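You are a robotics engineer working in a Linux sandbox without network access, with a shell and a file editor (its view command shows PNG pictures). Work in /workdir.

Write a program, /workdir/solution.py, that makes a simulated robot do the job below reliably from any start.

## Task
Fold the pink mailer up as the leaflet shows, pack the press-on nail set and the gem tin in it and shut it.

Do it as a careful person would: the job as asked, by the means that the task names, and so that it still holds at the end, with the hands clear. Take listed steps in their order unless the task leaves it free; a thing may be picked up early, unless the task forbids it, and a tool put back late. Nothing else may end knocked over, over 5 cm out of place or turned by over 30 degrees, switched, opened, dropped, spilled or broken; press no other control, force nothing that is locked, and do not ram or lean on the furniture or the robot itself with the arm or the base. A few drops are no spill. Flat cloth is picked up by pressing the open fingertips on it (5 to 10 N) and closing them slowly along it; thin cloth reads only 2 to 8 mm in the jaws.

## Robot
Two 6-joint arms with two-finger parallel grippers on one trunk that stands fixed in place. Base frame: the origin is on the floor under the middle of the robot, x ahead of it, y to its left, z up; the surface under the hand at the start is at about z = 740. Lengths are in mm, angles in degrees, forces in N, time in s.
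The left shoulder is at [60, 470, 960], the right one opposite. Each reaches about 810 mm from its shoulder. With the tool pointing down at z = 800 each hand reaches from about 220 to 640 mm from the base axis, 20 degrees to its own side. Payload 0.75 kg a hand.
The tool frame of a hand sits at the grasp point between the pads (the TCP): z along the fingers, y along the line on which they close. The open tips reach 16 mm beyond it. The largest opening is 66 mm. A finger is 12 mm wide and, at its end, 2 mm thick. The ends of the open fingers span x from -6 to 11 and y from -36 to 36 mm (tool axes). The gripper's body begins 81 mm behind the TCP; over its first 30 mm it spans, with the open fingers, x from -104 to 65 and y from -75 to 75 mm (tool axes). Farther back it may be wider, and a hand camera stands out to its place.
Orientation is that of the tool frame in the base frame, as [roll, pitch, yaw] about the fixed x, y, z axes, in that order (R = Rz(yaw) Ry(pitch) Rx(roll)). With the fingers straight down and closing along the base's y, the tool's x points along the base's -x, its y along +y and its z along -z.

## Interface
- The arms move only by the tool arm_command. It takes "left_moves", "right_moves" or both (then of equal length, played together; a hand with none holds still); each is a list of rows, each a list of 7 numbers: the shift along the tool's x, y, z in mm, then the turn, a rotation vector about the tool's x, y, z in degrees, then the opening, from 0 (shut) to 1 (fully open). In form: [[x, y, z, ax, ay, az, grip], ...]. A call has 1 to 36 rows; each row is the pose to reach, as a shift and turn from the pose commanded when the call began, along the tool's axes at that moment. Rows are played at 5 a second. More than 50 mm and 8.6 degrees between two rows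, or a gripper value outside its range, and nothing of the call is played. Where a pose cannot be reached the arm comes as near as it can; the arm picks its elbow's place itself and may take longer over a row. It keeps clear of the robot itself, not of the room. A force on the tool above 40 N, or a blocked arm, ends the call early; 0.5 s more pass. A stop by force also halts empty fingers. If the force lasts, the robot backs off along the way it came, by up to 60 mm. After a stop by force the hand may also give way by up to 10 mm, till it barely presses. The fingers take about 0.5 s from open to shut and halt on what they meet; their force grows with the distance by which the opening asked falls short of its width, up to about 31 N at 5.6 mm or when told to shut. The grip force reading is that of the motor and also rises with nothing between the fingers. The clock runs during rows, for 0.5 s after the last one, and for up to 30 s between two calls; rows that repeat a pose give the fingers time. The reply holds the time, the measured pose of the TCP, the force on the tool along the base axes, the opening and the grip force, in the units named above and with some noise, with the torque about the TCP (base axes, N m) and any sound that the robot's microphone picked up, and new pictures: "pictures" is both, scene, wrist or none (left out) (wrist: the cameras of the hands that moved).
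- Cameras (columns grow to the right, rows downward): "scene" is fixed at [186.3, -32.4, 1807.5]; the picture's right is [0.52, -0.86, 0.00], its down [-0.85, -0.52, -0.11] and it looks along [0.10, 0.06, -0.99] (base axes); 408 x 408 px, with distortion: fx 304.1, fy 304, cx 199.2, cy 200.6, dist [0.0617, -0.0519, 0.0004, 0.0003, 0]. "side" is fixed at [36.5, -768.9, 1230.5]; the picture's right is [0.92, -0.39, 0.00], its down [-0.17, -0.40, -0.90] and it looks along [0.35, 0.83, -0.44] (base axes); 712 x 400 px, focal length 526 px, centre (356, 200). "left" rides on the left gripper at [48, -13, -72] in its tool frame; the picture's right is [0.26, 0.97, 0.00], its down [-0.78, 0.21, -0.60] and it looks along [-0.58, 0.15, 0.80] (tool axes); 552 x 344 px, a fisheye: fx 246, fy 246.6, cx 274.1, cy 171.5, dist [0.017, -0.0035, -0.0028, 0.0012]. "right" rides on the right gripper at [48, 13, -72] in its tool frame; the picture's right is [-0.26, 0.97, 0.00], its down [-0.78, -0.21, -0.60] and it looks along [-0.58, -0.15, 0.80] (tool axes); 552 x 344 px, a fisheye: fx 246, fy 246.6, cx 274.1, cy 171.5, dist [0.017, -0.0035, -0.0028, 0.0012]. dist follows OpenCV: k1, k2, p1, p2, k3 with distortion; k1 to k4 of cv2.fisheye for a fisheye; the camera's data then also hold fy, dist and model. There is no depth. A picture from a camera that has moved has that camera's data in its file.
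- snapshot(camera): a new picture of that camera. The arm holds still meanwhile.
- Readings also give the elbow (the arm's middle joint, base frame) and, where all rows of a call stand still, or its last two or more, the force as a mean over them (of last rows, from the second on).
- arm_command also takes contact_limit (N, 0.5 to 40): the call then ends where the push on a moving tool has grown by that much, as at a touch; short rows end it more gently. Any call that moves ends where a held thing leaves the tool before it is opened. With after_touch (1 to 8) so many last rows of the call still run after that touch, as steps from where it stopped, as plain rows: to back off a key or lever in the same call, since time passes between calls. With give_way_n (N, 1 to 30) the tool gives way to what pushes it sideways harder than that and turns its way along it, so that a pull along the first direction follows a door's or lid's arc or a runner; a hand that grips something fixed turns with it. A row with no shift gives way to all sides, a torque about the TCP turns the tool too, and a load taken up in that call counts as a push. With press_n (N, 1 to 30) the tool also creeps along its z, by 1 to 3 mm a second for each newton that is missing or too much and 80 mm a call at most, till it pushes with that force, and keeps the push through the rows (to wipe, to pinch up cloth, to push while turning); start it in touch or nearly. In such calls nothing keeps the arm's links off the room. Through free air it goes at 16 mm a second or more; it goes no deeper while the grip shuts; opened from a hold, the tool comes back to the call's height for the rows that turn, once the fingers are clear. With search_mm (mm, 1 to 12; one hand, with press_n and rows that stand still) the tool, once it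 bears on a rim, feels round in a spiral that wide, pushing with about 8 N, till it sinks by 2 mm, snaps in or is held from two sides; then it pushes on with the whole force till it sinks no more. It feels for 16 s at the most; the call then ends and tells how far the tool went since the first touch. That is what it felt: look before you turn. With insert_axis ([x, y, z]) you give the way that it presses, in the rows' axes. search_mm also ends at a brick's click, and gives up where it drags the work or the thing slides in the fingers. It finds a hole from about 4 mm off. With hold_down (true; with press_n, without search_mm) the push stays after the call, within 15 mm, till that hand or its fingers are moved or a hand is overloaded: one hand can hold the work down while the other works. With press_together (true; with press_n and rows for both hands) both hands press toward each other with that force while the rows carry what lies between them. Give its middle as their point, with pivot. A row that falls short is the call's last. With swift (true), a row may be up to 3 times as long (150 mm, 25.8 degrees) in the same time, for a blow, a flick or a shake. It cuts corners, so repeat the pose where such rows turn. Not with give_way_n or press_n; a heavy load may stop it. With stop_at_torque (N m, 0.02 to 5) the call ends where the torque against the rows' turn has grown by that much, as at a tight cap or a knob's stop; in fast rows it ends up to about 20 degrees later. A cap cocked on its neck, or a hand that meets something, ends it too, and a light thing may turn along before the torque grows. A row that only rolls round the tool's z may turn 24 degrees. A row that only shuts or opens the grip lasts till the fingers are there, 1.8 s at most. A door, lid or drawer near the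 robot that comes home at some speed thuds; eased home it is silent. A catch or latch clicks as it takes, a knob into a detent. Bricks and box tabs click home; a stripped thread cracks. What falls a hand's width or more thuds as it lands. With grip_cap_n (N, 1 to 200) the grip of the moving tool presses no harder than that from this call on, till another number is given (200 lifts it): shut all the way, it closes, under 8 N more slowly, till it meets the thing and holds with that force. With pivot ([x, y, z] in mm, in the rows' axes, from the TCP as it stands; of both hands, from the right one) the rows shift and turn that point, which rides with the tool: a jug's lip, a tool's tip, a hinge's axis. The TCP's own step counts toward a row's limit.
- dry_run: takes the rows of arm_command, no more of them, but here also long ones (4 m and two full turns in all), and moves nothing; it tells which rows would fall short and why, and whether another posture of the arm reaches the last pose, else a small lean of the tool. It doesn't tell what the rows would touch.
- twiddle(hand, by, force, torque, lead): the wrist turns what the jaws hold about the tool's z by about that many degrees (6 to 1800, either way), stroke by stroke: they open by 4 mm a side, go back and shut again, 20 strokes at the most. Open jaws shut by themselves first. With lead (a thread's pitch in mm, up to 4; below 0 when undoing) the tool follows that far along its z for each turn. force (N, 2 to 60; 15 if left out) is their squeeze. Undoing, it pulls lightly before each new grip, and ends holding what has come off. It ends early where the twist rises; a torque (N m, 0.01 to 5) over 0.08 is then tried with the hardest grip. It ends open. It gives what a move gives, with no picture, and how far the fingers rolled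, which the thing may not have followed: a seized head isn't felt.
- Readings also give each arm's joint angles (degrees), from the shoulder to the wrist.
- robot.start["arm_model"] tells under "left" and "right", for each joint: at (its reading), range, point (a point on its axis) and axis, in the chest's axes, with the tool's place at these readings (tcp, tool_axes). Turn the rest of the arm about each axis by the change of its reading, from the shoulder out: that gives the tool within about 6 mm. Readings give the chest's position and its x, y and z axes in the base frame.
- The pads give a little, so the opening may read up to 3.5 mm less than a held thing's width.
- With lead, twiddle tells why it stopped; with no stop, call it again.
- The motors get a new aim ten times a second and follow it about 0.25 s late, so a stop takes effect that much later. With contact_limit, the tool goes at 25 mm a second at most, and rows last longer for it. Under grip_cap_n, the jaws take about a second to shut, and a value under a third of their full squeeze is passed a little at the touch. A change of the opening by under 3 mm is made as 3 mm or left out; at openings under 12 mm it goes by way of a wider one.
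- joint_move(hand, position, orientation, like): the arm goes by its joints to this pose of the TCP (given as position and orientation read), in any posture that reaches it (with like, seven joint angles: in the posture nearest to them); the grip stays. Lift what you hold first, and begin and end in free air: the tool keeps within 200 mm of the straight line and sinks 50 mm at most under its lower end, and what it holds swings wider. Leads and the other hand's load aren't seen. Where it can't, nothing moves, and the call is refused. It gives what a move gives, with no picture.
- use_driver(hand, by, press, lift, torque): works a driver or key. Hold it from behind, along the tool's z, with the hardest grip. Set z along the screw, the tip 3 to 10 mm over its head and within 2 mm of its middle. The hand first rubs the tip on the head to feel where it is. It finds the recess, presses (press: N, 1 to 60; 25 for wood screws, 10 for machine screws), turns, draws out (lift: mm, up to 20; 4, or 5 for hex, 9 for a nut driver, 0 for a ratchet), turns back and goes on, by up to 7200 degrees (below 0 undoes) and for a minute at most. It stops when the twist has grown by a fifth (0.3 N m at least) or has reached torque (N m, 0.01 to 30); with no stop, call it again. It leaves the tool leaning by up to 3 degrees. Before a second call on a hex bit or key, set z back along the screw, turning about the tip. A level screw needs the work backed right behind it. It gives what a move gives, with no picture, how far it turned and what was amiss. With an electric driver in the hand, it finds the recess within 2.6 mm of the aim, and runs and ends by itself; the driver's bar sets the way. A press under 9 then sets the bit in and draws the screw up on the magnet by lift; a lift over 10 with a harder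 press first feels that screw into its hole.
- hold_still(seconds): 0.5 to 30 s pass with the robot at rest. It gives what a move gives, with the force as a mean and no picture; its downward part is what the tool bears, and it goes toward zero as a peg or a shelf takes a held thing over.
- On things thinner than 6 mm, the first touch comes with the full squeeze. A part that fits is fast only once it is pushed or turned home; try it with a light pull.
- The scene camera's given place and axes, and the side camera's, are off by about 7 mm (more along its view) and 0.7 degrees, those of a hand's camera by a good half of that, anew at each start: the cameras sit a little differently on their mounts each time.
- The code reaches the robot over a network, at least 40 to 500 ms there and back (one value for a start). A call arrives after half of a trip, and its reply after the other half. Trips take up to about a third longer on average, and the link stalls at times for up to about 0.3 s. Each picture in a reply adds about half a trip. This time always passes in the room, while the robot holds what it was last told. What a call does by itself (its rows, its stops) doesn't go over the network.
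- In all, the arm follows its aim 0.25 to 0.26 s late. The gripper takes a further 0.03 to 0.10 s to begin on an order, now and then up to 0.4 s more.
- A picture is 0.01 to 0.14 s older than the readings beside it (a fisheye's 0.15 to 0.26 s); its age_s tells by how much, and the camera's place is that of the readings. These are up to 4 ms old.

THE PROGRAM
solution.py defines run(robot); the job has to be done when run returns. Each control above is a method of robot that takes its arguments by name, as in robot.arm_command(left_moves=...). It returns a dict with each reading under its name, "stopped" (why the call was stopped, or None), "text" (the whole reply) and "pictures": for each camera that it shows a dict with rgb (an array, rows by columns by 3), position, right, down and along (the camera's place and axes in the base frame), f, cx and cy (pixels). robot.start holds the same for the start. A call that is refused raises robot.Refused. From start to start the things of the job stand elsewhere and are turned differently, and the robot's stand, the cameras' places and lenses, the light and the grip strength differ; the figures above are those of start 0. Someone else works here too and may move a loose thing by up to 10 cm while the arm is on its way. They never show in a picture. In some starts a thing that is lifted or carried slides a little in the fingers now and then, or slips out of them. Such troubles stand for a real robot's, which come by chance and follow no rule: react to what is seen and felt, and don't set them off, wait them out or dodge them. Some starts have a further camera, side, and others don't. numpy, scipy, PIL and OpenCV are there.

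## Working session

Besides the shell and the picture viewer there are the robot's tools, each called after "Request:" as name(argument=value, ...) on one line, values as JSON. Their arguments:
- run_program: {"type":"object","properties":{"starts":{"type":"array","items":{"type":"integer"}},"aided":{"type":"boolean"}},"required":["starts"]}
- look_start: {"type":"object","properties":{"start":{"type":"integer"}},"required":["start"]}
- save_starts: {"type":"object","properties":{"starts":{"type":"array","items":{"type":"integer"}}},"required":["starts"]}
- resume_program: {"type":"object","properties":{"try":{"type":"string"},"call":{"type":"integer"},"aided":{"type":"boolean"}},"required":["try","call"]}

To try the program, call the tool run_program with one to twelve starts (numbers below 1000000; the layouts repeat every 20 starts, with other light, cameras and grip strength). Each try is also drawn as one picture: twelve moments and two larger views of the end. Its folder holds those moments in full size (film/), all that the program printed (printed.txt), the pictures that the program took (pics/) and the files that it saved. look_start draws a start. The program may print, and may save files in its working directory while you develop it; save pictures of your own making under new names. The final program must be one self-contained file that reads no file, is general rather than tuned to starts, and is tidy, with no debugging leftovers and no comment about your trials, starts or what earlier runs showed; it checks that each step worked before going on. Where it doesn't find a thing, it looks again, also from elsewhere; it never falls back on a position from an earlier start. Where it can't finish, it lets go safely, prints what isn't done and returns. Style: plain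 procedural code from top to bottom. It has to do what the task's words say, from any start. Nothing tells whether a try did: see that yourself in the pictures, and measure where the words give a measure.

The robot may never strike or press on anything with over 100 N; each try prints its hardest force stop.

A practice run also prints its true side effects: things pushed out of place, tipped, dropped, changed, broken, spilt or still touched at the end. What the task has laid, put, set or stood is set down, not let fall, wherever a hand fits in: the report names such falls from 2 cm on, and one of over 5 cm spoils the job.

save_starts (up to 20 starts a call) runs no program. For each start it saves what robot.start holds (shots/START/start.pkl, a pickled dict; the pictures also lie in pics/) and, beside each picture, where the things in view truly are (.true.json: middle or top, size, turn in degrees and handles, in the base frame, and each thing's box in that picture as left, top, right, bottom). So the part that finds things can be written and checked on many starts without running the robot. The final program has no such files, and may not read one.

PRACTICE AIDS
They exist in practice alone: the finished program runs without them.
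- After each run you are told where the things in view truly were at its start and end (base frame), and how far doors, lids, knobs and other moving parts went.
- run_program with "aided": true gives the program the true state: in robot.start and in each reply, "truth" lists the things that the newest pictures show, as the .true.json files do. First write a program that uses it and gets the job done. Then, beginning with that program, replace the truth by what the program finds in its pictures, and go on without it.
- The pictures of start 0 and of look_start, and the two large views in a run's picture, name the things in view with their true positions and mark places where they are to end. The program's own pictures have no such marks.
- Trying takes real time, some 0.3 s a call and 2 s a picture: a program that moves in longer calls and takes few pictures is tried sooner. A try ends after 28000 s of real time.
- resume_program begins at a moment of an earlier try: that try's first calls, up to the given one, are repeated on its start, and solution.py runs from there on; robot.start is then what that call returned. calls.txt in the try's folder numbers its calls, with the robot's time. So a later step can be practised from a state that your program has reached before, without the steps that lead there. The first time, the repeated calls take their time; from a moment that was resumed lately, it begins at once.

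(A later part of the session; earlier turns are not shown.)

View /workdir/t.png

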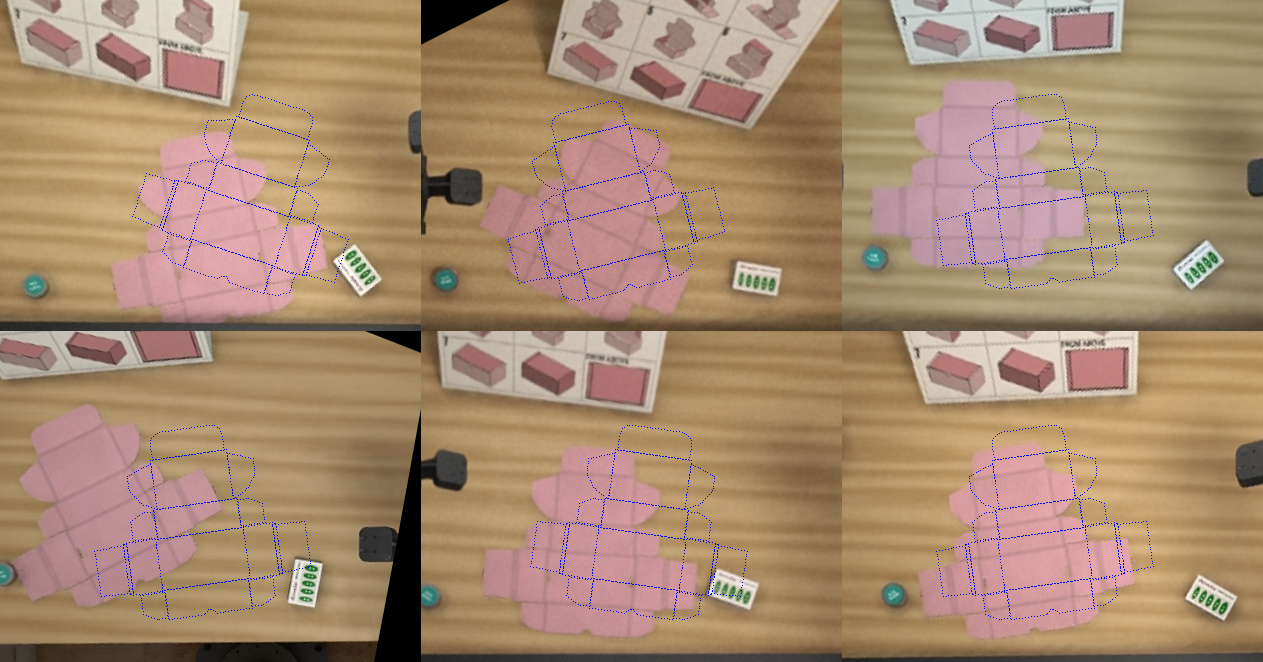

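Request:
run_program(starts=[2,13,1,3,4,5,6,7], aided=true)

```text
start 2: the program ran to its end; ended at 1346 s after 519 calls; force stops 0; side effects: none; picture: runs/085_start2/film.png
truly, at the start (base frame, mm): pink mailer middle [307.0, -19.0, 741.0], turned -78.0 degrees; press-on nail set middle [297.0, -291.0, 748.0], turned 38.0 degrees; pink mailer inside top [311.0, -18.0, 743.0], turned -78.0 degrees; gem tin middle [262.0, 343.0, 748.0], turned -75.0 degrees; pink mailer right wall top middle [337.0, -167.0, 741.0], turned to -0.0 degrees (shut 90.0, open 0.0); pink mailer right inner wall middle [344.0, -198.0, 741.0], turned to -0.0 degrees (shut 90.0, open 0.0); pink mailer right outer wall middle [331.0, -134.0, 741.0], turned to -0.0 degrees (shut 90.0, open 0.0); pink mailer right back ear middle [406.0, -108.0, 741.0], turned to 0.0 degrees (shut 90.0, open 0.0); pink mailer right lid wing middle [484.0, -83.0, 741.0], turned to 0.0 degrees (shut 90.0, open 0.0); pink mailer right front ear middle [250.0, -140.0, 741.0], turned to -0.0 degrees (shut 90.0, open 0.0); pink mailer left back ear middle [363.0, 102.0, 741.0], turned to 0.0 degrees (shut 90.0, open 0.0); pink mailer left wall top middle [276.0, 129.0, 741.0], turned to -0.0 degrees (shut 90.0, open 0.0); pink mailer left outer wall middle [283.0, 97.0, 741.0], turned to -0.0 degrees (shut 90.0, open 0.0); pink mailer left inner wall middle [270.0, 160.0, 741.0], turned to -0.0 degrees (shut 90.0, open 0.0); pink mailer back wall middle [386.0, -2.0, 741.0], turned to -0.0 degrees (shut 90.0, open 0.0); pink mailer left lid wing middle [444.0, 110.0, 741.0], turned to 0.0 degrees (shut 90.0, open 0.0)
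truly, at the end (base frame, mm): pink mailer middle [427.0, 11.0, 742.0], turned -72.0 degrees; press-on nail set middle [435.0, -27.0, 752.0], turned -165.0 degrees; pink mailer inside top [431.0, 13.0, 743.0], turned -72.0 degrees; gem tin middle [417.0, 45.0, 752.0], turned -132.0 degrees; purple towel middle [568.0, 564.0, 763.0], its own corners [[490.0, 628.0, 743.0], [562.0, 511.0, 742.0], [679.0, 507.0, 743.0], [534.0, 646.0, 751.0]], 25% lying open; pink mailer left wall top middle [402.0, 93.0, 800.0], turned to 94.9 degrees (shut 90.0, open 0.0); pink mailer left lid wing middle [402.0, 84.0, 813.0], turned to 90.6 degrees (shut 90.0, open 0.0); pink mailer left back ear middle [429.0, 101.0, 769.0], turned to 89.9 degrees (shut 90.0, open 0.0); pink mailer left outer wall middle [401.0, 96.0, 771.0], turned to 89.6 degrees (shut 90.0, open 0.0); pink mailer left inner wall middle [403.0, 89.0, 771.0], turned to 84.4 degrees (shut 90.0, open 0.0); pink mailer left front ear middle [375.0, 84.0, 769.0], turned to 89.8 degrees (shut 90.0, open 0.0); pink mailer right wall top middle [453.0, -70.0, 800.0], turned to 94.0 degrees (shut 90.0, open 0.0); pink mailer right lid wing middle [448.0, -63.0, 813.0], turned to 90.5 degrees (shut 90.0, open 0.0); pink mailer right front ear middle [426.0, -78.0, 769.0], turned to 89.8 degrees (shut 90.0, open 0.0); pink mailer right outer wall middle [454.0, -73.0, 771.0], turned to 89.6 degrees (shut 90.0, open 0.0); pink mailer right inner wall middle [452.0, -66.0, 771.0], turned to 85.3 degrees (shut 90.0, open 0.0)
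truly, parts that move: pink mailer right wall top turns from 90 (shut) to 0 (open) degrees: -0 at the start, -0 to 99 on the way, 94 at the end; pink mailer right inner wall turns from 90 (shut) to 0 (open) degrees: -0 at the start, -0.4 to 110.3 on the way, 85.3 at the end; pink mailer right outer wall turns from 90 (shut) to 0 (open) degrees: -0 at the start, -0.1 to 90.7 on the way, 89.6 at the end; pink mailer right back ear turns from 90 (shut) to 0 (open) degrees: 0 at the start, -63.9 to 172 on the way, 89.8 at the end; pink mailer right lid wing turns from 90 (shut) to 0 (open) degrees: 0 at the start, -1.1 to 156.2 on the way, 90.5 at the end; pink mailer right front ear turns from 90 (shut) to 0 (open) degrees: -0 at the start, -57.4 to 169.7 on the way, 89.8 at the end; pink mailer left back ear turns from 90 (shut) to 0 (open) degrees: 0 at the start, -63.9 to 172 on the way, 89.9 at the end; pink mailer left wall top turns from 90 (shut) to 0 (open) degrees: -0 at the start, -0.1 to 98.9 on the way, 94.9 at the end
The mailer is folded, packed and shut.

start 13: the program ran to its end; ended at 1322 s after 522 calls; force stops 0; side effects: none; picture: runs/085_start13/film.png
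truly, at the start (base frame, mm): pink mailer middle [343.0, 93.0, 741.0], turned -115.0 degrees; press-on nail set middle [286.0, -244.0, 748.0], turned -100.0 degrees; pink mailer inside top [347.0, 92.0, 743.0], turned -115.0 degrees; gem tin middle [284.0, 370.0, 748.0], turned -77.0 degrees; pink mailer left inner wall middle [421.0, 259.0, 741.0], turned to -0.0 degrees (shut 90.0, open 0.0); pink mailer left wall top middle [408.0, 230.0, 741.0], turned to -0.0 degrees (shut 90.0, open 0.0); pink mailer right outer wall middle [293.0, -13.0, 741.0], turned to -0.0 degrees (shut 90.0, open 0.0); pink mailer right wall top middle [279.0, -43.0, 741.0], turned to -0.0 degrees (shut 90.0, open 0.0); pink mailer right inner wall middle [265.0, -72.0, 741.0], turned to -0.0 degrees (shut 90.0, open 0.0); pink mailer right front ear middle [225.0, 30.0, 741.0], turned to -0.0 degrees (shut 90.0, open 0.0); pink mailer left outer wall middle [394.0, 200.0, 741.0], turned to -0.0 degrees (shut 90.0, open 0.0); pink mailer right back ear middle [369.0, -38.0, 741.0], turned to 0.0 degrees (shut 90.0, open 0.0); pink mailer left front ear middle [317.0, 225.0, 741.0], turned to -0.0 degrees (shut 90.0, open 0.0); purple towel middle [568.0, 564.0, 763.0], its own corners [[490.0, 628.0, 743.0], [562.0, 511.0, 742.0], [679.0, 507.0, 743.0], [534.0, 646.0, 751.0]], 25% lying open; pink mailer front wall middle [270.0, 128.0, 741.0], turned to 0.0 degrees (shut 90.0, open 0.0); pink mailer back wall middle [417.0, 59.0, 741.0], turned to -0.0 degrees (shut 90.0, open 0.0)
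truly, at the end (base frame, mm): pink mailer middle [420.0, -1.0, 742.0], turned -91.0 degrees; press-on nail set middle [424.0, -37.0, 752.0], turned 0.0 degrees; pink mailer inside top [424.0, -1.0, 743.0], turned -91.0 degrees; gem tin middle [424.0, 35.0, 752.0], turned -137.0 degrees; purple towel middle [568.0, 564.0, 763.0], its own corners [[490.0, 628.0, 743.0], [562.0, 511.0, 742.0], [679.0, 507.0, 743.0], [534.0, 646.0, 751.0]], 25% lying open; pink mailer left wall top middle [422.0, 85.0, 800.0], turned to 94.9 degrees (shut 90.0, open 0.0); pink mailer right wall top middle [419.0, -86.0, 800.0], turned to 94.1 degrees (shut 90.0, open 0.0); pink mailer left outer wall middle [422.0, 88.0, 771.0], turned to 89.6 degrees (shut 90.0, open 0.0); pink mailer right outer wall middle [419.0, -89.0, 771.0], turned to 89.6 degrees (shut 90.0, open 0.0); pink mailer left front ear middle [392.0, 85.0, 770.0], turned to 89.4 degrees (shut 90.0, open 0.0); pink mailer left inner wall middle [422.0, 81.0, 771.0], turned to 84.3 degrees (shut 90.0, open 0.0); pink mailer right inner wall middle [419.0, -82.0, 771.0], turned to 85.2 degrees (shut 90.0, open 0.0); pink mailer left back ear middle [450.0, 84.0, 769.0], turned to 89.5 degrees (shut 90.0, open 0.0); pink mailer right back ear middle [447.0, -86.0, 769.0], turned to 90.0 degrees (shut 90.0, open 0.0); pink mailer left lid wing middle [423.0, 76.0, 777.0], turned to 91.1 degrees (shut 90.0, open 0.0); pink mailer right lid wing middle [420.0, -77.0, 777.0], turned to 92.5 degrees (shut 90.0, open 0.0)
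truly, parts that move: pink mailer left inner wall turns from 90 (shut) to 0 (open) degrees: -0 at the start, -1.6 to 111.4 on the way, 84.3 at the end; pink mailer left wall top turns from 90 (shut) to 0 (open) degrees: -0 at the start, -0 to 98.6 on the way, 94.9 at the end; pink mailer right outer wall turns from 90 (shut) to 0 (open) degrees: -0 at the start, -0.1 to 90.7 on the way, 89.6 at the end; pink mailer right wall top turns from 90 (shut) to 0 (open) degrees: -0 at the start, -0.1 to 98.8 on the way, 94.1 at the end; pink mailer right inner wall turns from 90 (shut) to 0 (open) degrees: -0 at the start, -0 to 109.3 on the way, 85.2 at the end; pink mailer right front ear turns from 90 (shut) to 0 (open) degrees: -0 at the start, -77 to 168.5 on the way, 90 at the end; pink mailer left outer wall turns from 90 (shut) to 0 (open) degrees: -0 at the start, -0 to 90.7 on the way, 89.6 at the end; pink mailer right back ear turns from 90 (shut) to 0 (open) degrees: 0 at the start, -66.3 to 172 on the way, 90 at the end
The mailer is folded, packed and shut.

start 1: the program ran to its end; ended at 1436 s after 526 calls; force stops 0; side effects: none; picture: runs/085_start1/film.png
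truly, at the start (base frame, mm): pink mailer middle [404.0, 8.0, 741.0], turned -59.0 degrees; press-on nail set middle [358.0, -247.0, 748.0], turned -73.0 degrees; pink mailer inside top [407.0, 11.0, 743.0], turned -59.0 degrees; gem tin middle [382.0, 370.0, 748.0], turned -69.0 degrees; pink mailer left back ear middle [417.0, 141.0, 741.0], turned to 0.0 degrees (shut 90.0, open 0.0); pink mailer left wall top middle [327.0, 138.0, 741.0], turned to -0.0 degrees (shut 90.0, open 0.0); pink mailer left inner wall middle [310.0, 166.0, 741.0], turned to -0.0 degrees (shut 90.0, open 0.0); pink mailer left outer wall middle [343.0, 110.0, 741.0], turned to -0.0 degrees (shut 90.0, open 0.0); pink mailer left lid wing middle [492.0, 175.0, 741.0], turned to 0.0 degrees (shut 90.0, open 0.0); pink mailer left front ear middle [280.0, 60.0, 741.0], turned to -0.0 degrees (shut 90.0, open 0.0); pink mailer back wall middle [473.0, 50.0, 741.0], turned to -0.0 degrees (shut 90.0, open 0.0); pink mailer lid middle [542.0, 90.0, 741.0], turned to -0.0 degrees (shut 90.0, open 0.0); pink mailer front wall middle [334.0, -33.0, 741.0], turned to 0.0 degrees (shut 90.0, open 0.0); pink mailer tuck flap middle [607.0, 129.0, 741.0], turned to -0.0 degrees (shut 90.0, open 0.0); pink mailer right front ear middle [390.0, -125.0, 741.0], turned to -0.0 degrees (shut 90.0, open 0.0); pink mailer right back ear middle [527.0, -43.0, 741.0], turned to 0.0 degrees (shut 90.0, open 0.0)
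truly, at the end (base frame, mm): pink mailer middle [446.0, 28.0, 742.0], turned -58.0 degrees; press-on nail set middle [470.0, -1.0, 752.0], turned 32.0 degrees; pink mailer inside top [450.0, 30.0, 743.0], turned -58.0 degrees; gem tin middle [429.0, 54.0, 752.0], turned -83.0 degrees; pink mailer left lid wing middle [406.0, 92.0, 819.0], turned to 91.8 degrees (shut 90.0, open 0.0); pink mailer left wall top middle [401.0, 100.0, 800.0], turned to 95.0 degrees (shut 90.0, open 0.0); pink mailer left back ear middle [426.0, 115.0, 769.0], turned to 89.4 degrees (shut 90.0, open 0.0); pink mailer left outer wall middle [400.0, 103.0, 771.0], turned to 89.5 degrees (shut 90.0, open 0.0); pink mailer left inner wall middle [403.0, 97.0, 771.0], turned to 84.3 degrees (shut 90.0, open 0.0); pink mailer left front ear middle [377.0, 85.0, 770.0], turned to 89.4 degrees (shut 90.0, open 0.0); purple towel middle [668.0, 564.0, 763.0], its own corners [[590.0, 628.0, 743.0], [662.0, 511.0, 742.0], [779.0, 507.0, 743.0], [634.0, 646.0, 751.0]], 25% lying open; pink mailer lid middle [459.0, 35.0, 835.0], turned to 46.7 degrees (shut 90.0, open 0.0); pink mailer right front ear middle [466.0, -60.0, 770.0], turned to 89.5 degrees (shut 90.0, open 0.0); pink mailer right lid wing middle [487.0, -38.0, 819.0], turned to 89.4 degrees (shut 90.0, open 0.0); pink mailer right wall top middle [491.0, -45.0, 800.0], turned to 93.9 degrees (shut 90.0, open 0.0); pink mailer back wall middle [490.0, 54.0, 771.0], turned to 90.3 degrees (shut 90.0, open 0.0)
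truly, parts that move: pink mailer left back ear turns from 90 (shut) to 0 (open) degrees: 0 at the start, -68 to 172 on the way, 89.4 at the end; pink mailer left wall top turns from 90 (shut) to 0 (open) degrees: -0 at the start, -0.1 to 98.9 on the way, 95 at the end; pink mailer left inner wall turns from 90 (shut) to 0 (open) degrees: -0 at the start, -0.1 to 111.4 on the way, 84.3 at the end; pink mailer left outer wall turns from 90 (shut) to 0 (open) degrees: -0 at the start, -0 to 90.7 on the way, 89.5 at the end; pink mailer left lid wing turns from 90 (shut) to 0 (open) degrees: 0 at the start, 0 to 156 on the way, 91.8 at the end; pink mailer left front ear turns from 90 (shut) to 0 (open) degrees: -0 at the start, -53.6 to 172 on the way, 89.4 at the end; pink mailer back wall turns from 90 (shut) to 0 (open) degrees: -0 at the start, -0 to 159.3 on the way, 90.3 at the end; pink mailer lid turns from 90 (shut) to 0 (open) degrees: -0 at the start, -12.4 to 84.7 on the way, 46.7 at the end
The job is not finished: the lid does not stay shut.

start 3: the program ran to its end; ended at 1772 s after 685 calls; force stops 1, the hardest at 44 N; side effects: order box left dust is still touched; order box left roll is still touched; picture: runs/085_start3/film.png
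truly, at the start (base frame, mm): pink mailer middle [353.0, 129.0, 741.0], turned -61.0 degrees; press-on nail set middle [294.0, -263.0, 748.0], turned -168.0 degrees; pink mailer inside top [356.0, 131.0, 743.0], turned -61.0 degrees; gem tin middle [323.0, 365.0, 748.0], turned -113.0 degrees; pink mailer left lid wing middle [447.0, 292.0, 741.0], turned to 0.0 degrees (shut 90.0, open 0.0); pink mailer left back ear middle [371.0, 261.0, 741.0], turned to 0.0 degrees (shut 90.0, open 0.0); pink mailer lid middle [494.0, 206.0, 741.0], turned to -0.0 degrees (shut 90.0, open 0.0); pink mailer back wall middle [424.0, 168.0, 741.0], turned to -0.0 degrees (shut 90.0, open 0.0); pink mailer tuck flap middle [560.0, 242.0, 741.0], turned to -0.0 degrees (shut 90.0, open 0.0); pink mailer left outer wall middle [296.0, 232.0, 741.0], turned to -0.0 degrees (shut 90.0, open 0.0); pink mailer left wall top middle [280.0, 261.0, 741.0], turned to -0.0 degrees (shut 90.0, open 0.0); pink mailer right front ear middle [334.0, -4.0, 741.0], turned to -0.0 degrees (shut 90.0, open 0.0); pink mailer left inner wall middle [265.0, 289.0, 741.0], turned to -0.0 degrees (shut 90.0, open 0.0); pink mailer front wall middle [282.0, 90.0, 741.0], turned to 0.0 degrees (shut 90.0, open 0.0); pink mailer right outer wall middle [409.0, 25.0, 741.0], turned to -0.0 degrees (shut 90.0, open 0.0); pink mailer right lid wing middle [541.0, 119.0, 741.0], turned to 0.0 degrees (shut 90.0, open 0.0)
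truly, at the end (base frame, mm): pink mailer middle [466.0, 393.0, 841.0], turned 174.0 degrees; press-on nail set middle [442.0, 390.0, 793.0], turned -91.0 degrees; pink mailer inside top [465.0, 389.0, 841.0], turned 174.0 degrees; gem tin middle [455.0, 369.0, 841.0], turned 87.0 degrees; pink mailer left lid wing middle [396.0, 382.0, 931.0], turned to 112.7 degrees (shut 90.0, open 0.0); pink mailer left wall top middle [432.0, 391.0, 939.0], turned to 82.8 degrees (shut 90.0, open 0.0); pink mailer left inner wall middle [458.0, 391.0, 927.0], turned to 96.5 degrees (shut 90.0, open 0.0); pink mailer left outer wall middle [461.0, 391.0, 934.0], turned to 89.5 degrees (shut 90.0, open 0.0); pink mailer left front ear middle [462.0, 420.0, 931.0], turned to 89.4 degrees (shut 90.0, open 0.0); pink mailer left back ear middle [461.0, 362.0, 929.0], turned to 89.4 degrees (shut 90.0, open 0.0); pink mailer lid middle [368.0, 367.0, 867.0], turned to 30.7 degrees (shut 90.0, open 0.0); pink mailer tuck flap middle [334.0, 417.0, 878.0], turned to 76.1 degrees (shut 90.0, open 0.0); pink mailer front wall middle [439.0, 445.0, 850.0], turned to 89.3 degrees (shut 90.0, open 0.0); pink mailer back wall middle [437.0, 342.0, 847.0], turned to 89.8 degrees (shut 90.0, open 0.0); pink mailer right wall top middle [387.0, 396.0, 774.0], turned to 95.0 degrees (shut 90.0, open 0.0); pink mailer right inner wall middle [416.0, 396.0, 770.0], turned to 84.3 degrees (shut 90.0, open 0.0)
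truly, parts that move: pink mailer left lid wing turns from 90 (shut) to 0 (open) degrees: 0 at the start, 0 to 154.8 on the way, 112.7 at the end; pink mailer left back ear turns from 90 (shut) to 0 (open) degrees: 0 at the start, -70.2 to 172 on the way, 89.4 at the end; pink mailer lid turns from 90 (shut) to 0 (open) degrees: -0 at the start, -11.3 to 89 on the way, 30.7 at the end; pink mailer back wall turns from 90 (shut) to 0 (open) degrees: -0 at the start, -0 to 160 on the way, 89.8 at the end; pink mailer tuck flap turns from 90 (shut) to 0 (open) degrees: -0 at the start, -0 to 129.6 on the way, 76.1 at the end; pink mailer left outer wall turns from 90 (shut) to 0 (open) degrees: -0 at the start, -0 to 90.7 on the way, 89.5 at the end; pink mailer left wall top turns from 90 (shut) to 0 (open) degrees: -0 at the start, -0.7 to 98.5 on the way, 82.8 at the end; pink mailer right front ear turns from 90 (shut) to 0 (open) degrees: -0 at the start, -41.2 to 169.4 on the way, 89.4 at the end
The job is not finished: the lid does not stay shut.

start 4: the program ran to its end; ended at 1348 s after 508 calls; force stops 0; side effects: none; picture: runs/085_start4/film.png
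truly, at the start (base frame, mm): pink mailer middle [322.0, 29.0, 741.0], turned -104.0 degrees; press-on nail set middle [328.0, -284.0, 748.0], turned -117.0 degrees; pink mailer inside top [326.0, 28.0, 743.0], turned -104.0 degrees; gem tin middle [337.0, 297.0, 748.0], turned -73.0 degrees; pink mailer left inner wall middle [365.0, 207.0, 741.0], turned to -0.0 degrees (shut 90.0, open 0.0); pink mailer left wall top middle [358.0, 176.0, 741.0], turned to -0.0 degrees (shut 90.0, open 0.0); pink mailer left outer wall middle [350.0, 144.0, 741.0], turned to -0.0 degrees (shut 90.0, open 0.0); pink mailer left front ear middle [270.0, 152.0, 741.0], turned to -0.0 degrees (shut 90.0, open 0.0); pink mailer right wall top middle [286.0, -118.0, 741.0], turned to -0.0 degrees (shut 90.0, open 0.0); pink mailer right inner wall middle [279.0, -149.0, 741.0], turned to -0.0 degrees (shut 90.0, open 0.0); pink mailer left back ear middle [425.0, 115.0, 741.0], turned to 0.0 degrees (shut 90.0, open 0.0); pink mailer right outer wall middle [294.0, -86.0, 741.0], turned to -0.0 degrees (shut 90.0, open 0.0); pink mailer right back ear middle [374.0, -94.0, 741.0], turned to 0.0 degrees (shut 90.0, open 0.0); pink mailer right front ear middle [219.0, -57.0, 741.0], turned to -0.0 degrees (shut 90.0, open 0.0); pink mailer right lid wing middle [455.0, -104.0, 741.0], turned to 0.0 degrees (shut 90.0, open 0.0); pink mailer left lid wing middle [501.0, 87.0, 741.0], turned to 0.0 degrees (shut 90.0, open 0.0)
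truly, at the end (base frame, mm): pink mailer middle [407.0, 1.0, 741.0], turned -89.0 degrees; press-on nail set middle [413.0, -33.0, 751.0], turned 2.0 degrees; pink mailer inside top [411.0, 1.0, 743.0], turned -89.0 degrees; gem tin middle [407.0, 34.0, 752.0], turned -101.0 degrees; purple towel middle [618.0, 514.0, 763.0], its own corners [[540.0, 578.0, 743.0], [612.0, 461.0, 742.0], [729.0, 457.0, 743.0], [584.0, 596.0, 751.0]], 25% lying open; pink mailer left wall top middle [405.0, 86.0, 800.0], turned to 94.2 degrees (shut 90.0, open 0.0); pink mailer right wall top middle [409.0, -85.0, 800.0], turned to 94.2 degrees (shut 90.0, open 0.0); pink mailer left outer wall middle [405.0, 89.0, 771.0], turned to 89.6 degrees (shut 90.0, open 0.0); pink mailer right outer wall middle [409.0, -88.0, 771.0], turned to 89.6 degrees (shut 90.0, open 0.0); pink mailer left back ear middle [434.0, 86.0, 769.0], turned to 89.9 degrees (shut 90.0, open 0.0); pink mailer left front ear middle [376.0, 85.0, 770.0], turned to 90.0 degrees (shut 90.0, open 0.0); pink mailer right front ear middle [379.0, -85.0, 770.0], turned to 89.9 degrees (shut 90.0, open 0.0); pink mailer left inner wall middle [405.0, 82.0, 771.0], turned to 85.1 degrees (shut 90.0, open 0.0); pink mailer left lid wing middle [406.0, 78.0, 777.0], turned to 89.9 degrees (shut 90.0, open 0.0); pink mailer right inner wall middle [409.0, -81.0, 771.0], turned to 85.1 degrees (shut 90.0, open 0.0); pink mailer right back ear middle [437.0, -84.0, 769.0], turned to 89.8 degrees (shut 90.0, open 0.0)
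truly, parts that move: pink mailer left inner wall turns from 90 (shut) to 0 (open) degrees: -0 at the start, -1.6 to 111 on the way, 85.1 at the end; pink mailer left wall top turns from 90 (shut) to 0 (open) degrees: -0 at the start, -0.1 to 98.2 on the way, 94.2 at the end; pink mailer left outer wall turns from 90 (shut) to 0 (open) degrees: -0 at the start, -0 to 90.7 on the way, 89.6 at the end; pink mailer left front ear turns from 90 (shut) to 0 (open) degrees: -0 at the start, -40 to 172 on the way, 90 at the end; pink mailer right wall top turns from 90 (shut) to 0 (open) degrees: -0 at the start, -0.1 to 98.9 on the way, 94.2 at the end; pink mailer right inner wall turns from 90 (shut) to 0 (open) degrees: -0 at the start, -0 to 110.8 on the way, 85.1 at the end; pink mailer left back ear turns from 90 (shut) to 0 (open) degrees: 0 at the start, -68.6 to 172 on the way, 89.9 at the end; pink mailer right outer wall turns from 90 (shut) to 0 (open) degrees: -0 at the start, -0.1 to 90.6 on the way, 89.6 at the end
The mailer is folded, packed and shut.

start 5: the program ran to its end; ended at 1336 s after 495 calls; force stops 0; side effects: none; picture: runs/085_start5/film.png
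truly, at the start (base frame, mm): pink mailer middle [382.0, -37.0, 741.0], turned -143.0 degrees; press-on nail set middle [324.0, -354.0, 748.0], turned 29.0 degrees; pink mailer inside top [385.0, -40.0, 743.0], turned -143.0 degrees; gem tin middle [337.0, 281.0, 748.0], turned -107.0 degrees; pink mailer front wall middle [333.0, 27.0, 741.0], turned to 0.0 degrees (shut 90.0, open 0.0); pink mailer left front ear middle [420.0, 91.0, 741.0], turned to -0.0 degrees (shut 90.0, open 0.0); pink mailer left outer wall middle [476.0, 34.0, 741.0], turned to -0.0 degrees (shut 90.0, open 0.0); pink mailer right front ear middle [248.0, -38.0, 741.0], turned to -0.0 degrees (shut 90.0, open 0.0); pink mailer right lid wing middle [401.0, -225.0, 741.0], turned to 0.0 degrees (shut 90.0, open 0.0); pink mailer right back ear middle [345.0, -165.0, 741.0], turned to 0.0 degrees (shut 90.0, open 0.0); pink mailer left wall top middle [502.0, 54.0, 741.0], turned to -0.0 degrees (shut 90.0, open 0.0); pink mailer left inner wall middle [528.0, 73.0, 741.0], turned to -0.0 degrees (shut 90.0, open 0.0); pink mailer right outer wall middle [288.0, -108.0, 741.0], turned to -0.0 degrees (shut 90.0, open 0.0); pink mailer lid middle [479.0, -165.0, 741.0], turned to -0.0 degrees (shut 90.0, open 0.0); pink mailer back wall middle [431.0, -102.0, 741.0], turned to -0.0 degrees (shut 90.0, open 0.0); pink mailer right wall top middle [262.0, -128.0, 741.0], turned to -0.0 degrees (shut 90.0, open 0.0)
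truly, at the end (base frame, mm): pink mailer middle [403.0, 6.0, 742.0], turned -87.0 degrees; press-on nail set middle [410.0, -29.0, 752.0], turned -178.0 degrees; pink mailer inside top [407.0, 7.0, 743.0], turned -87.0 degrees; gem tin middle [400.0, 41.0, 752.0], turned -133.0 degrees; purple towel middle [618.0, 514.0, 763.0], its own corners [[540.0, 578.0, 743.0], [612.0, 461.0, 742.0], [729.0, 457.0, 743.0], [584.0, 596.0, 751.0]], 25% lying open; pink mailer left wall top middle [399.0, 92.0, 800.0], turned to 95.0 degrees (shut 90.0, open 0.0); pink mailer right wall top middle [408.0, -79.0, 800.0], turned to 94.2 degrees (shut 90.0, open 0.0); pink mailer left outer wall middle [398.0, 95.0, 771.0], turned to 89.6 degrees (shut 90.0, open 0.0); pink mailer left back ear middle [427.0, 93.0, 769.0], turned to 89.5 degrees (shut 90.0, open 0.0); pink mailer left front ear middle [369.0, 90.0, 770.0], turned to 89.4 degrees (shut 90.0, open 0.0); pink mailer left inner wall middle [399.0, 88.0, 771.0], turned to 84.3 degrees (shut 90.0, open 0.0); pink mailer left lid wing middle [400.0, 83.0, 777.0], turned to 90.6 degrees (shut 90.0, open 0.0); pink mailer right outer wall middle [408.0, -82.0, 771.0], turned to 89.6 degrees (shut 90.0, open 0.0); pink mailer right front ear middle [378.0, -80.0, 770.0], turned to 89.9 degrees (shut 90.0, open 0.0); pink mailer right inner wall middle [407.0, -75.0, 771.0], turned to 85.1 degrees (shut 90.0, open 0.0); pink mailer right back ear middle [436.0, -77.0, 769.0], turned to 89.9 degrees (shut 90.0, open 0.0)
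truly, parts that move: pink mailer front wall turns from 90 (shut) to 0 (open) degrees: 0 at the start, 0 to 145.3 on the way, 89.2 at the end; pink mailer left front ear turns from 90 (shut) to 0 (open) degrees: -0 at the start, -24.8 to 172 on the way, 89.4 at the end; pink mailer left outer wall turns from 90 (shut) to 0 (open) degrees: -0 at the start, -0 to 90.7 on the way, 89.6 at the end; pink mailer right front ear turns from 90 (shut) to 0 (open) degrees: -0 at the start, -24.8 to 168.5 on the way, 89.9 at the end; pink mailer right lid wing turns from 90 (shut) to 0 (open) degrees: 0 at the start, -1.5 to 155 on the way, 90.7 at the end; pink mailer right back ear turns from 90 (shut) to 0 (open) degrees: 0 at the start, -70.8 to 172 on the way, 89.9 at the end; pink mailer left wall top turns from 90 (shut) to 0 (open) degrees: -0 at the start, -0.1 to 98.2 on the way, 95 at the end; pink mailer left inner wall turns from 90 (shut) to 0 (open) degrees: -0 at the start, -0.4 to 94.3 on the way, 84.3 at the end
The mailer is folded, packed and shut.

start 6: the program ran to its end; ended at 823 s after 275 calls; force stops 0; side effects: none; picture: runs/085_start6/film.png
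truly, at the start (base frame, mm): pink mailer middle [394.0, 128.0, 741.0], turned -45.0 degrees; press-on nail set middle [300.0, -284.0, 748.0], turned -5.0 degrees; pink mailer inside top [397.0, 131.0, 743.0], turned -45.0 degrees; gem tin middle [281.0, 371.0, 748.0], turned -124.0 degrees; pink mailer left lid wing middle [436.0, 312.0, 741.0], turned to 0.0 degrees (shut 90.0, open 0.0); pink mailer front wall middle [337.0, 71.0, 741.0], turned to 0.0 degrees (shut 90.0, open 0.0); pink mailer right front ear middle [415.0, -4.0, 741.0], turned to -0.0 degrees (shut 90.0, open 0.0); pink mailer left back ear middle [373.0, 260.0, 741.0], turned to 0.0 degrees (shut 90.0, open 0.0); pink mailer tuck flap middle [560.0, 296.0, 741.0], turned to -0.0 degrees (shut 90.0, open 0.0); pink mailer lid middle [506.0, 243.0, 741.0], turned to -0.0 degrees (shut 90.0, open 0.0); pink mailer left front ear middle [262.0, 147.0, 741.0], turned to -0.0 degrees (shut 90.0, open 0.0); purple towel middle [618.0, 564.0, 763.0], its own corners [[540.0, 628.0, 743.0], [612.0, 511.0, 742.0], [729.0, 507.0, 743.0], [584.0, 646.0, 751.0]], 25% lying open; pink mailer right outer wall middle [478.0, 45.0, 741.0], turned to -0.0 degrees (shut 90.0, open 0.0); pink mailer back wall middle [451.0, 186.0, 741.0], turned to -0.0 degrees (shut 90.0, open 0.0); pink mailer left wall top middle [286.0, 234.0, 741.0], turned to -0.0 degrees (shut 90.0, open 0.0); pink mailer left inner wall middle [264.0, 256.0, 741.0], turned to -0.0 degrees (shut 90.0, open 0.0)
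truly, at the end (base frame, mm): pink mailer middle [395.0, 0.0, 741.0], turned -90.0 degrees; press-on nail set middle [311.0, -335.0, 748.0], turned -5.0 degrees; pink mailer inside top [399.0, 0.0, 743.0], turned -90.0 degrees; gem tin middle [281.0, 371.0, 748.0], turned -124.0 degrees; pink mailer left inner wall middle [396.0, 183.0, 742.0], turned to 0.0 degrees (shut 90.0, open 0.0); pink mailer right inner wall middle [394.0, -183.0, 742.0], turned to 0.1 degrees (shut 90.0, open 0.0); pink mailer left lid wing middle [466.0, 98.0, 849.0], turned to 0.6 degrees (shut 90.0, open 0.0); pink mailer left wall top middle [396.0, 151.0, 742.0], turned to -0.0 degrees (shut 90.0, open 0.0); pink mailer right wall top middle [394.0, -151.0, 742.0], turned to -0.1 degrees (shut 90.0, open 0.0); pink mailer right lid wing middle [465.0, -99.0, 849.0], turned to -0.0 degrees (shut 90.0, open 0.0); purple towel middle [618.0, 564.0, 763.0], its own corners [[540.0, 628.0, 743.0], [612.0, 511.0, 742.0], [729.0, 507.0, 743.0], [584.0, 646.0, 751.0]], 25% lying open; pink mailer left outer wall middle [396.0, 118.0, 742.0], turned to 0.0 degrees (shut 90.0, open 0.0); pink mailer right outer wall middle [394.0, -118.0, 742.0], turned to 0.0 degrees (shut 90.0, open 0.0); pink mailer right front ear middle [326.0, -104.0, 766.0], turned to -28.5 degrees (shut 90.0, open 0.0); pink mailer right back ear middle [465.0, -103.0, 767.0], turned to -39.0 degrees (shut 90.0, open 0.0); pink mailer left front ear middle [360.0, 85.0, 774.0], turned to 89.3 degrees (shut 90.0, open 0.0)
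truly, parts that move: pink mailer left lid wing turns from 90 (shut) to 0 (open) degrees: 0 at the start, 0 to 0.6 on the way, 0.6 at the end; pink mailer front wall turns from 90 (shut) to 0 (open) degrees: 0 at the start, -0.1 to 153.1 on the way, 77.1 at the end; pink mailer right front ear turns from 90 (shut) to 0 (open) degrees: -0 at the start, -52.7 to 0.1 on the way, -28.5 at the end; pink mailer left back ear turns from 90 (shut) to 0 (open) degrees: 0 at the start, -70 to 172 on the way, 100.4 at the end; pink mailer tuck flap turns from 90 (shut) to 0 (open) degrees: -0 at the start, -0 to 0.4 on the way, 0.3 at the end; pink mailer lid turns from 90 (shut) to 0 (open) degrees: -0 at the start, -13.2 to 14.6 on the way, 0.3 at the end; pink mailer left front ear turns from 90 (shut) to 0 (open) degrees: -0 at the start, -52.7 to 172 on the way, 89.3 at the end; pink mailer right outer wall turns from 90 (shut) to 0 (open) degrees: -0 at the start, -0.1 to 2.9 on the way, 0 at the end
The job is not finished: the right back ear does not stay in.

start 7: the program ran to its end; ended at 1391 s after 564 calls; force stops 3, the hardest at 45 N; side effects: order box left dust is still touched; order box left roll is still touched; picture: runs/085_start7/film.png
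truly, at the start (base frame, mm): pink mailer middle [437.0, 182.0, 741.0], turned -65.0 degrees; press-on nail set middle [338.0, -193.0, 748.0], turned -10.0 degrees; pink mailer inside top [440.0, 184.0, 743.0], turned -65.0 degrees; gem tin middle [360.0, 405.0, 748.0], turned -90.0 degrees; pink mailer left inner wall middle [358.0, 347.0, 741.0], turned to -0.0 degrees (shut 90.0, open 0.0); pink mailer left wall top middle [372.0, 318.0, 741.0], turned to -0.0 degrees (shut 90.0, open 0.0); pink mailer left outer wall middle [386.0, 288.0, 741.0], turned to -0.0 degrees (shut 90.0, open 0.0); pink mailer left front ear middle [319.0, 245.0, 741.0], turned to -0.0 degrees (shut 90.0, open 0.0); pink mailer left back ear middle [462.0, 313.0, 741.0], turned to 0.0 degrees (shut 90.0, open 0.0); pink mailer right front ear middle [411.0, 51.0, 741.0], turned to -0.0 degrees (shut 90.0, open 0.0); pink mailer front wall middle [364.0, 147.0, 741.0], turned to 0.0 degrees (shut 90.0, open 0.0); pink mailer left lid wing middle [539.0, 340.0, 741.0], turned to 0.0 degrees (shut 90.0, open 0.0); pink mailer right outer wall middle [488.0, 75.0, 741.0], turned to -0.0 degrees (shut 90.0, open 0.0); pink mailer right wall top middle [502.0, 46.0, 741.0], turned to -0.0 degrees (shut 90.0, open 0.0); pink mailer back wall middle [510.0, 217.0, 741.0], turned to -0.0 degrees (shut 90.0, open 0.0); pink mailer right inner wall middle [515.0, 17.0, 741.0], turned to -0.0 degrees (shut 90.0, open 0.0)
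truly, at the end (base frame, mm): pink mailer middle [451.0, 416.0, 828.0], turned 148.0 degrees; press-on nail set middle [417.0, 428.0, 788.0], turned 82.0 degrees; pink mailer inside top [449.0, 412.0, 828.0], turned 148.0 degrees; gem tin middle [445.0, 440.0, 838.0], turned 163.0 degrees; pink mailer left lid wing middle [389.0, 376.0, 922.0], turned to 137.2 degrees (shut 90.0, open 0.0); pink mailer left wall top middle [440.0, 390.0, 927.0], turned to 93.6 degrees (shut 90.0, open 0.0); pink mailer left inner wall middle [463.0, 392.0, 910.0], turned to 85.7 degrees (shut 90.0, open 0.0); pink mailer left outer wall middle [467.0, 390.0, 916.0], turned to 89.5 degrees (shut 90.0, open 0.0); pink mailer left front ear middle [470.0, 418.0, 920.0], turned to 89.5 degrees (shut 90.0, open 0.0); pink mailer left back ear middle [463.0, 363.0, 905.0], turned to 89.4 degrees (shut 90.0, open 0.0); pink mailer lid middle [354.0, 381.0, 870.0], turned to 21.0 degrees (shut 90.0, open 0.0); pink mailer tuck flap middle [316.0, 421.0, 906.0], turned to 62.7 degrees (shut 90.0, open 0.0); pink mailer front wall middle [432.0, 465.0, 856.0], turned to 90.5 degrees (shut 90.0, open 0.0); pink mailer back wall middle [419.0, 366.0, 829.0], turned to 89.3 degrees (shut 90.0, open 0.0); pink mailer right lid wing middle [327.0, 423.0, 808.0], turned to 91.0 degrees (shut 90.0, open 0.0); pink mailer right wall top middle [360.0, 440.0, 785.0], turned to 93.5 degrees (shut 90.0, open 0.0)
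truly, parts that move: pink mailer left inner wall turns from 90 (shut) to 0 (open) degrees: -0 at the start, -1.6 to 110.1 on the way, 85.7 at the end; pink mailer left wall top turns from 90 (shut) to 0 (open) degrees: -0 at the start, -0.1 to 98.1 on the way, 93.6 at the end; pink mailer left outer wall turns from 90 (shut) to 0 (open) degrees: -0 at the start, -0 to 90.7 on the way, 89.5 at the end; pink mailer left front ear turns from 90 (shut) to 0 (open) degrees: -0 at the start, -50.6 to 172 on the way, 89.5 at the end; pink mailer left back ear turns from 90 (shut) to 0 (open) degrees: 0 at the start, -69.4 to 172 on the way, 89.4 at the end; pink mailer right front ear turns from 90 (shut) to 0 (open) degrees: -0 at the start, -50.6 to 167 on the way, 89.5 at the end; pink mailer front wall turns from 90 (shut) to 0 (open) degrees: 0 at the start, 0 to 152.5 on the way, 90.5 at the end; pink mailer left lid wing turns from 90 (shut) to 0 (open) degrees: 0 at the start, 0 to 155.8 on the way, 137.2 at the end
The job is not finished: stopped in row 7 (left hand): the force on the tool passed its limit at 45 N (the readings are from after the stop); the commanded pose is now the measured one.
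```

```bash
cd /workdir; for d in runs/085_*; do echo "== $d"; grep -E "##|STOP|PRINT|LOST|Error|SHORT" $d/log.txt | sed -E 's/ t=[0-9]+//; s/stopped in |\(the readings.*|; the commanded.*| on the tool passed its limit//g' | cut -c1-90 | tr '\n' ';' | sed 's/ ## /:/g'; echo; done
```

```text
== runs/085_start1
0:lay_out ;89:start_creases left;122:raise_front right;174:raise_back left;206:drag [390.   0.   0.];213:fold_ears left;241:fold_ears right;269:fold_side left;339:fold_side right;380:pack nail set;402:pack gem tin;424:fold_tuck right;443:fold_wing left;463:fold_wing right;483:shut right;PRINT The job is not finished: the lid does not stay shut.;
== runs/085_start13
0:lay_out ;38 STOP row 7 (right hand): the held thing left the tool;121:start_creases left;154:raise_front right;175:raise_back left;207:drag [390.   0.   0.];214:fold_ears left;242:fold_ears right;270:fold_side left;340:fold_side right;385:pack nail set;411:pack gem tin;433:fold_tuck right;454:fold_wing left;474:fold_wing right;494:shut right;PRINT The mailer is folded, packed and shut.;
== runs/085_start2
0:lay_out ;97:start_creases right;146:raise_front left;166:raise_back right;198:drag [390.   0.   0.];205:fold_ears left;233:fold_ears right;261:fold_side left;335:fold_side right;386:pack nail set;408:pack gem tin;430:fold_tuck right;450:fold_wing left;470:fold_wing right;490:shut right;PRINT The mailer is folded, packed and shut.;
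== runs/085_start3
0:lay_out ;96:start_creases left;146:raise_front right;199:raise_back left;231:drag [390.   0.   0.];238:fold_ears left;266:fold_ears right;294:fold_side left;364:fold_side right;409:pack nail set;432:pack gem tin;454:fold_tuck right;473:fold_wing left;494:fold_wing right;514:shut right;522 STOP row 23 (right hand): the force at 44 N ;573 SHORT left hand  row 13 (row 13: joint 2 at its end (1 is at the shoulder); short by 6;574 SHORT left hand  row 2 (row 2: joint 2 at its end (1 is at the shoulder); short by 13.;575 SHORT left hand  row 2 (row 2: joint 2, 5 at its end (1 is at the shoulder); short by ;581 SHORT right hand  row 13 (row 13: joint 2 at its end (1 is at the shoulder); short by ;584 SHORT right hand  row 2 (row 2: joint 2 at its end (1 is at the shoulder); short by 6.;585 SHORT right hand  row 1 (row 1: joint 2 at its end (1 is at the shoulder); short by 6.;586 SHORT right hand  row 1 (row 1: joint 2 at its end (1 is at the shoulder); short by 8.;587 SHORT right hand  row 1 (row 1: joint 2 at its end (1 is at the shoulder); short by 7.;588 SHORT right hand  row 1 (row 1: joint 2 at its end (1 is at the shoulder); short by 8.;589 SHORT right hand  row 1 (row 1: joint 2 at its end (1 is at the shoulder); short by 8.;590 SHORT right hand  row 1 (row 1: joint 2 at its end (1 is at the shoulder); short by 7.;592 SHORT right hand  row 1 (row 1: joint 2 at its end (1 is at the shoulder); short by 7.;593 SHORT right hand  row 1 (row 1: joint 2 at its end (1 is at the shoulder); short by 9.;594 SHORT right hand  row 1 (row 1: joint 2 at its end (1 is at the shoulder); short by 8.;595 SHORT right hand  row 1 (row 1: joint 2 at its end (1 is at the shoulder); short by 7.;596 SHORT right hand  row 1 (row 1: joint 2 at its end (1 is at the shoulder); short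 by 10;606 SHORT right hand  row 12 (row 12: the arm is stretched; short by 6.0 mm and 3.0 degree;609 SHORT right hand  row 5 (row 5: joint 2 at its end (1 is at the shoulder); short by 8.;610 SHORT right hand  row 1 (row 1: joint 2 at its end (1 is at the shoulder); short by 10;611 SHORT right hand  row 1 (row 1: joint 2 at its end (1 is at the shoulder); short by 9.;612 SHORT right hand  row 1 (row 1: joint 2 at its end (1 is at the shoulder); short by 5.;613 SHORT right hand  row 1 (row 1: joint 2 at its end (1 is at the shoulder); short by 5.;615 SHORT right hand  row 1 (row 1: joint 2 at its end (1 is at the shoulder); short by 7.;616 SHORT right hand  row 1 (row 1: joint 2 at its end (1 is at the shoulder); short by 5.;617 SHORT right hand  row 1 (row 1: joint 2 at its end (1 is at the shoulder); short by 7.;618 SHORT right hand  row 1 (row 1: joint 2 at its end (1 is at the shoulder); short by 7.;619 SHORT right hand  row 1 (row 1: joint 2 at its end (1 is at the shoulder); short by 10;631 SHORT right hand  row 2 (row 2: joint 2 at its end (1 is at the shoulder); short by 6.;632 SHORT right hand  row 1 (row 1: joint 2 at its end (1 is at the shoulder); short by 6.;633 SHORT right hand  row 2 (row 2: joint 2 at its end (1 is at the shoulder); short by 7.;634 SHORT right hand  row 1 (row 1: joint 2 at its end (1 is at the shoulder); short by 9.;635 SHORT right hand  row 1 (row 1: joint 2 at its end (1 is at the shoulder); short by 10;636 SHORT right hand  row 1 (row 1: joint 2 at its end (1 is at the shoulder); short by 18;637 SHORT right hand  row 1 (row 1: joint 2 at its end (1 is at the shoulder); short by 20;639 SHORT right hand  row 1 (row 1: joint 2 at its end (1 is at the shoulder); short by 17;640 SHORT right hand  row 1 (row 1: joint 2 at its end (1 is at the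 shoulder); short by 13;641 SHORT right hand  row 1 (row 1: joint 2 at its end (1 is at the shoulder); short by 7.;642 SHORT right hand  row 1 (row 1: joint 2 at its end (1 is at the shoulder); short by 6.;643 SHORT right hand  row 1 (row 1: joint 2 at its end (1 is at the shoulder); short by 11;645 SHORT right hand  row 3 (row 3: the arm would meet the robot's body; short by 3.0 mm a;646 SHORT right hand  row 1 (row 1: the arm would meet the robot's body; short by 23.0 mm ;647 SHORT right hand  row 1 (row 1: the arm would meet the robot's body; short by 31.0 mm ;648 SHORT right hand  row 1 (row 1: the arm would meet the robot's body; short by 27.0 mm ;649 SHORT right hand  row 1 (row 1: the arm would meet the robot's body; short by 23.0 mm ;658 SHORT right hand  row 13 (row 13: the arm is stretched; short by 4.0 mm and 3.0 degree;659 SHORT right hand  row 9 (row 9: joint 2 at its end (1 is at the shoulder); short by 22;662 SHORT right hand  row 10 (row 10: joint 2 at its end (1 is at the shoulder); short by ;664 SHORT right hand  row 1 (row 1: joint 2 at its end (1 is at the shoulder); short by 15;665 SHORT right hand  row 1 (row 1: joint 2 at its end (1 is at the shoulder); short by 11;666 SHORT right hand  row 1 (row 1: joint 2 at its end (1 is at the shoulder); short by 7.;667 SHORT right hand  row 1 (row 1: joint 2 at its end (1 is at the shoulder); short by 5.;668 SHORT right hand  row 1 (row 1: joint 2 at its end (1 is at the shoulder); short by 9.;669 SHORT right hand  row 1 (row 1: joint 2 at its end (1 is at the shoulder); short by 9.;PRINT The job is not finished: the lid does not stay shut.;679 SHORT left hand  row 10 (row 10: joint 2, 5 at its end (1 is at the shoulder); short b;680 SHORT left hand  row 2 (row 2: joint 5 at its end (1 is at the shoulder); short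 by 11.;681 SHORT left hand  row 1 (row 1: joint 5 at its end (1 is at the shoulder); short by 12.;682 SHORT left hand  row 1 (row 1: joint 5 at its end (1 is at the shoulder); short by 18.;683 SHORT left hand  row 1 (row 1: joint 5 at its end (1 is at the shoulder); short by 28.;684 SHORT left hand  row 1 (row 1: joint 5 at its end (1 is at the shoulder); short by 35.;
== runs/085_start4
0:lay_out ;96:start_creases left;129:raise_front right;178:raise_back left;210:drag [390.   0.   0.];217:fold_ears left;245:fold_ears right;273:fold_side left;343:fold_side right;384:pack nail set;406:pack gem tin;428:fold_tuck right;447:fold_wing left;468:fold_wing right;488:shut right;PRINT The mailer is folded, packed and shut.;
== runs/085_start5
0:lay_out ;101:start_creases left;134:raise_front right;152:raise_back left;184:drag [390.   0.   0.];191:fold_ears left;219:fold_ears right;257:fold_side left;327:fold_side right;368:pack nail set;394:pack gem tin;416:fold_tuck right;435:fold_wing left;455:fold_wing right;475:shut right;PRINT The mailer is folded, packed and shut.;
== runs/085_start6
0:lay_out ;96:start_creases left;129:raise_front right;161:raise_back left;193:drag [390.   0.   0.];200:fold_ears left;228:fold_ears right;PRINT The job is not finished: the right back ear does not stay in.;
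== runs/085_start7
0:lay_out ;100:start_creases left;133:raise_front right;154:raise_back left;186:drag [390.   0.   0.];193:fold_ears left;221:fold_ears right;249:fold_side left;319:fold_side right;364:pack nail set;376 STOP row 16 (right hand): the held thing left the tool;414:pack gem tin;436:fold_tuck right;457:fold_wing left;477:fold_wing right;498:shut right;529 SHORT right hand  row 10 (row 10: the arm is stretched; short by 4.0 mm and 0.0 degree;533 STOP row 9 (right hand): the force at 40 N ;556 SHORT right hand  row 3 (row 3: the arm is stretched; short by 12.0 mm and 0.0 degrees;559 STOP row 9 (right hand): the force at 42 N ;562 STOP row 7 (left hand): the force at 45 N ;PRINT The job is not finished: row 7 (left hand): the force at 45 N ;
```

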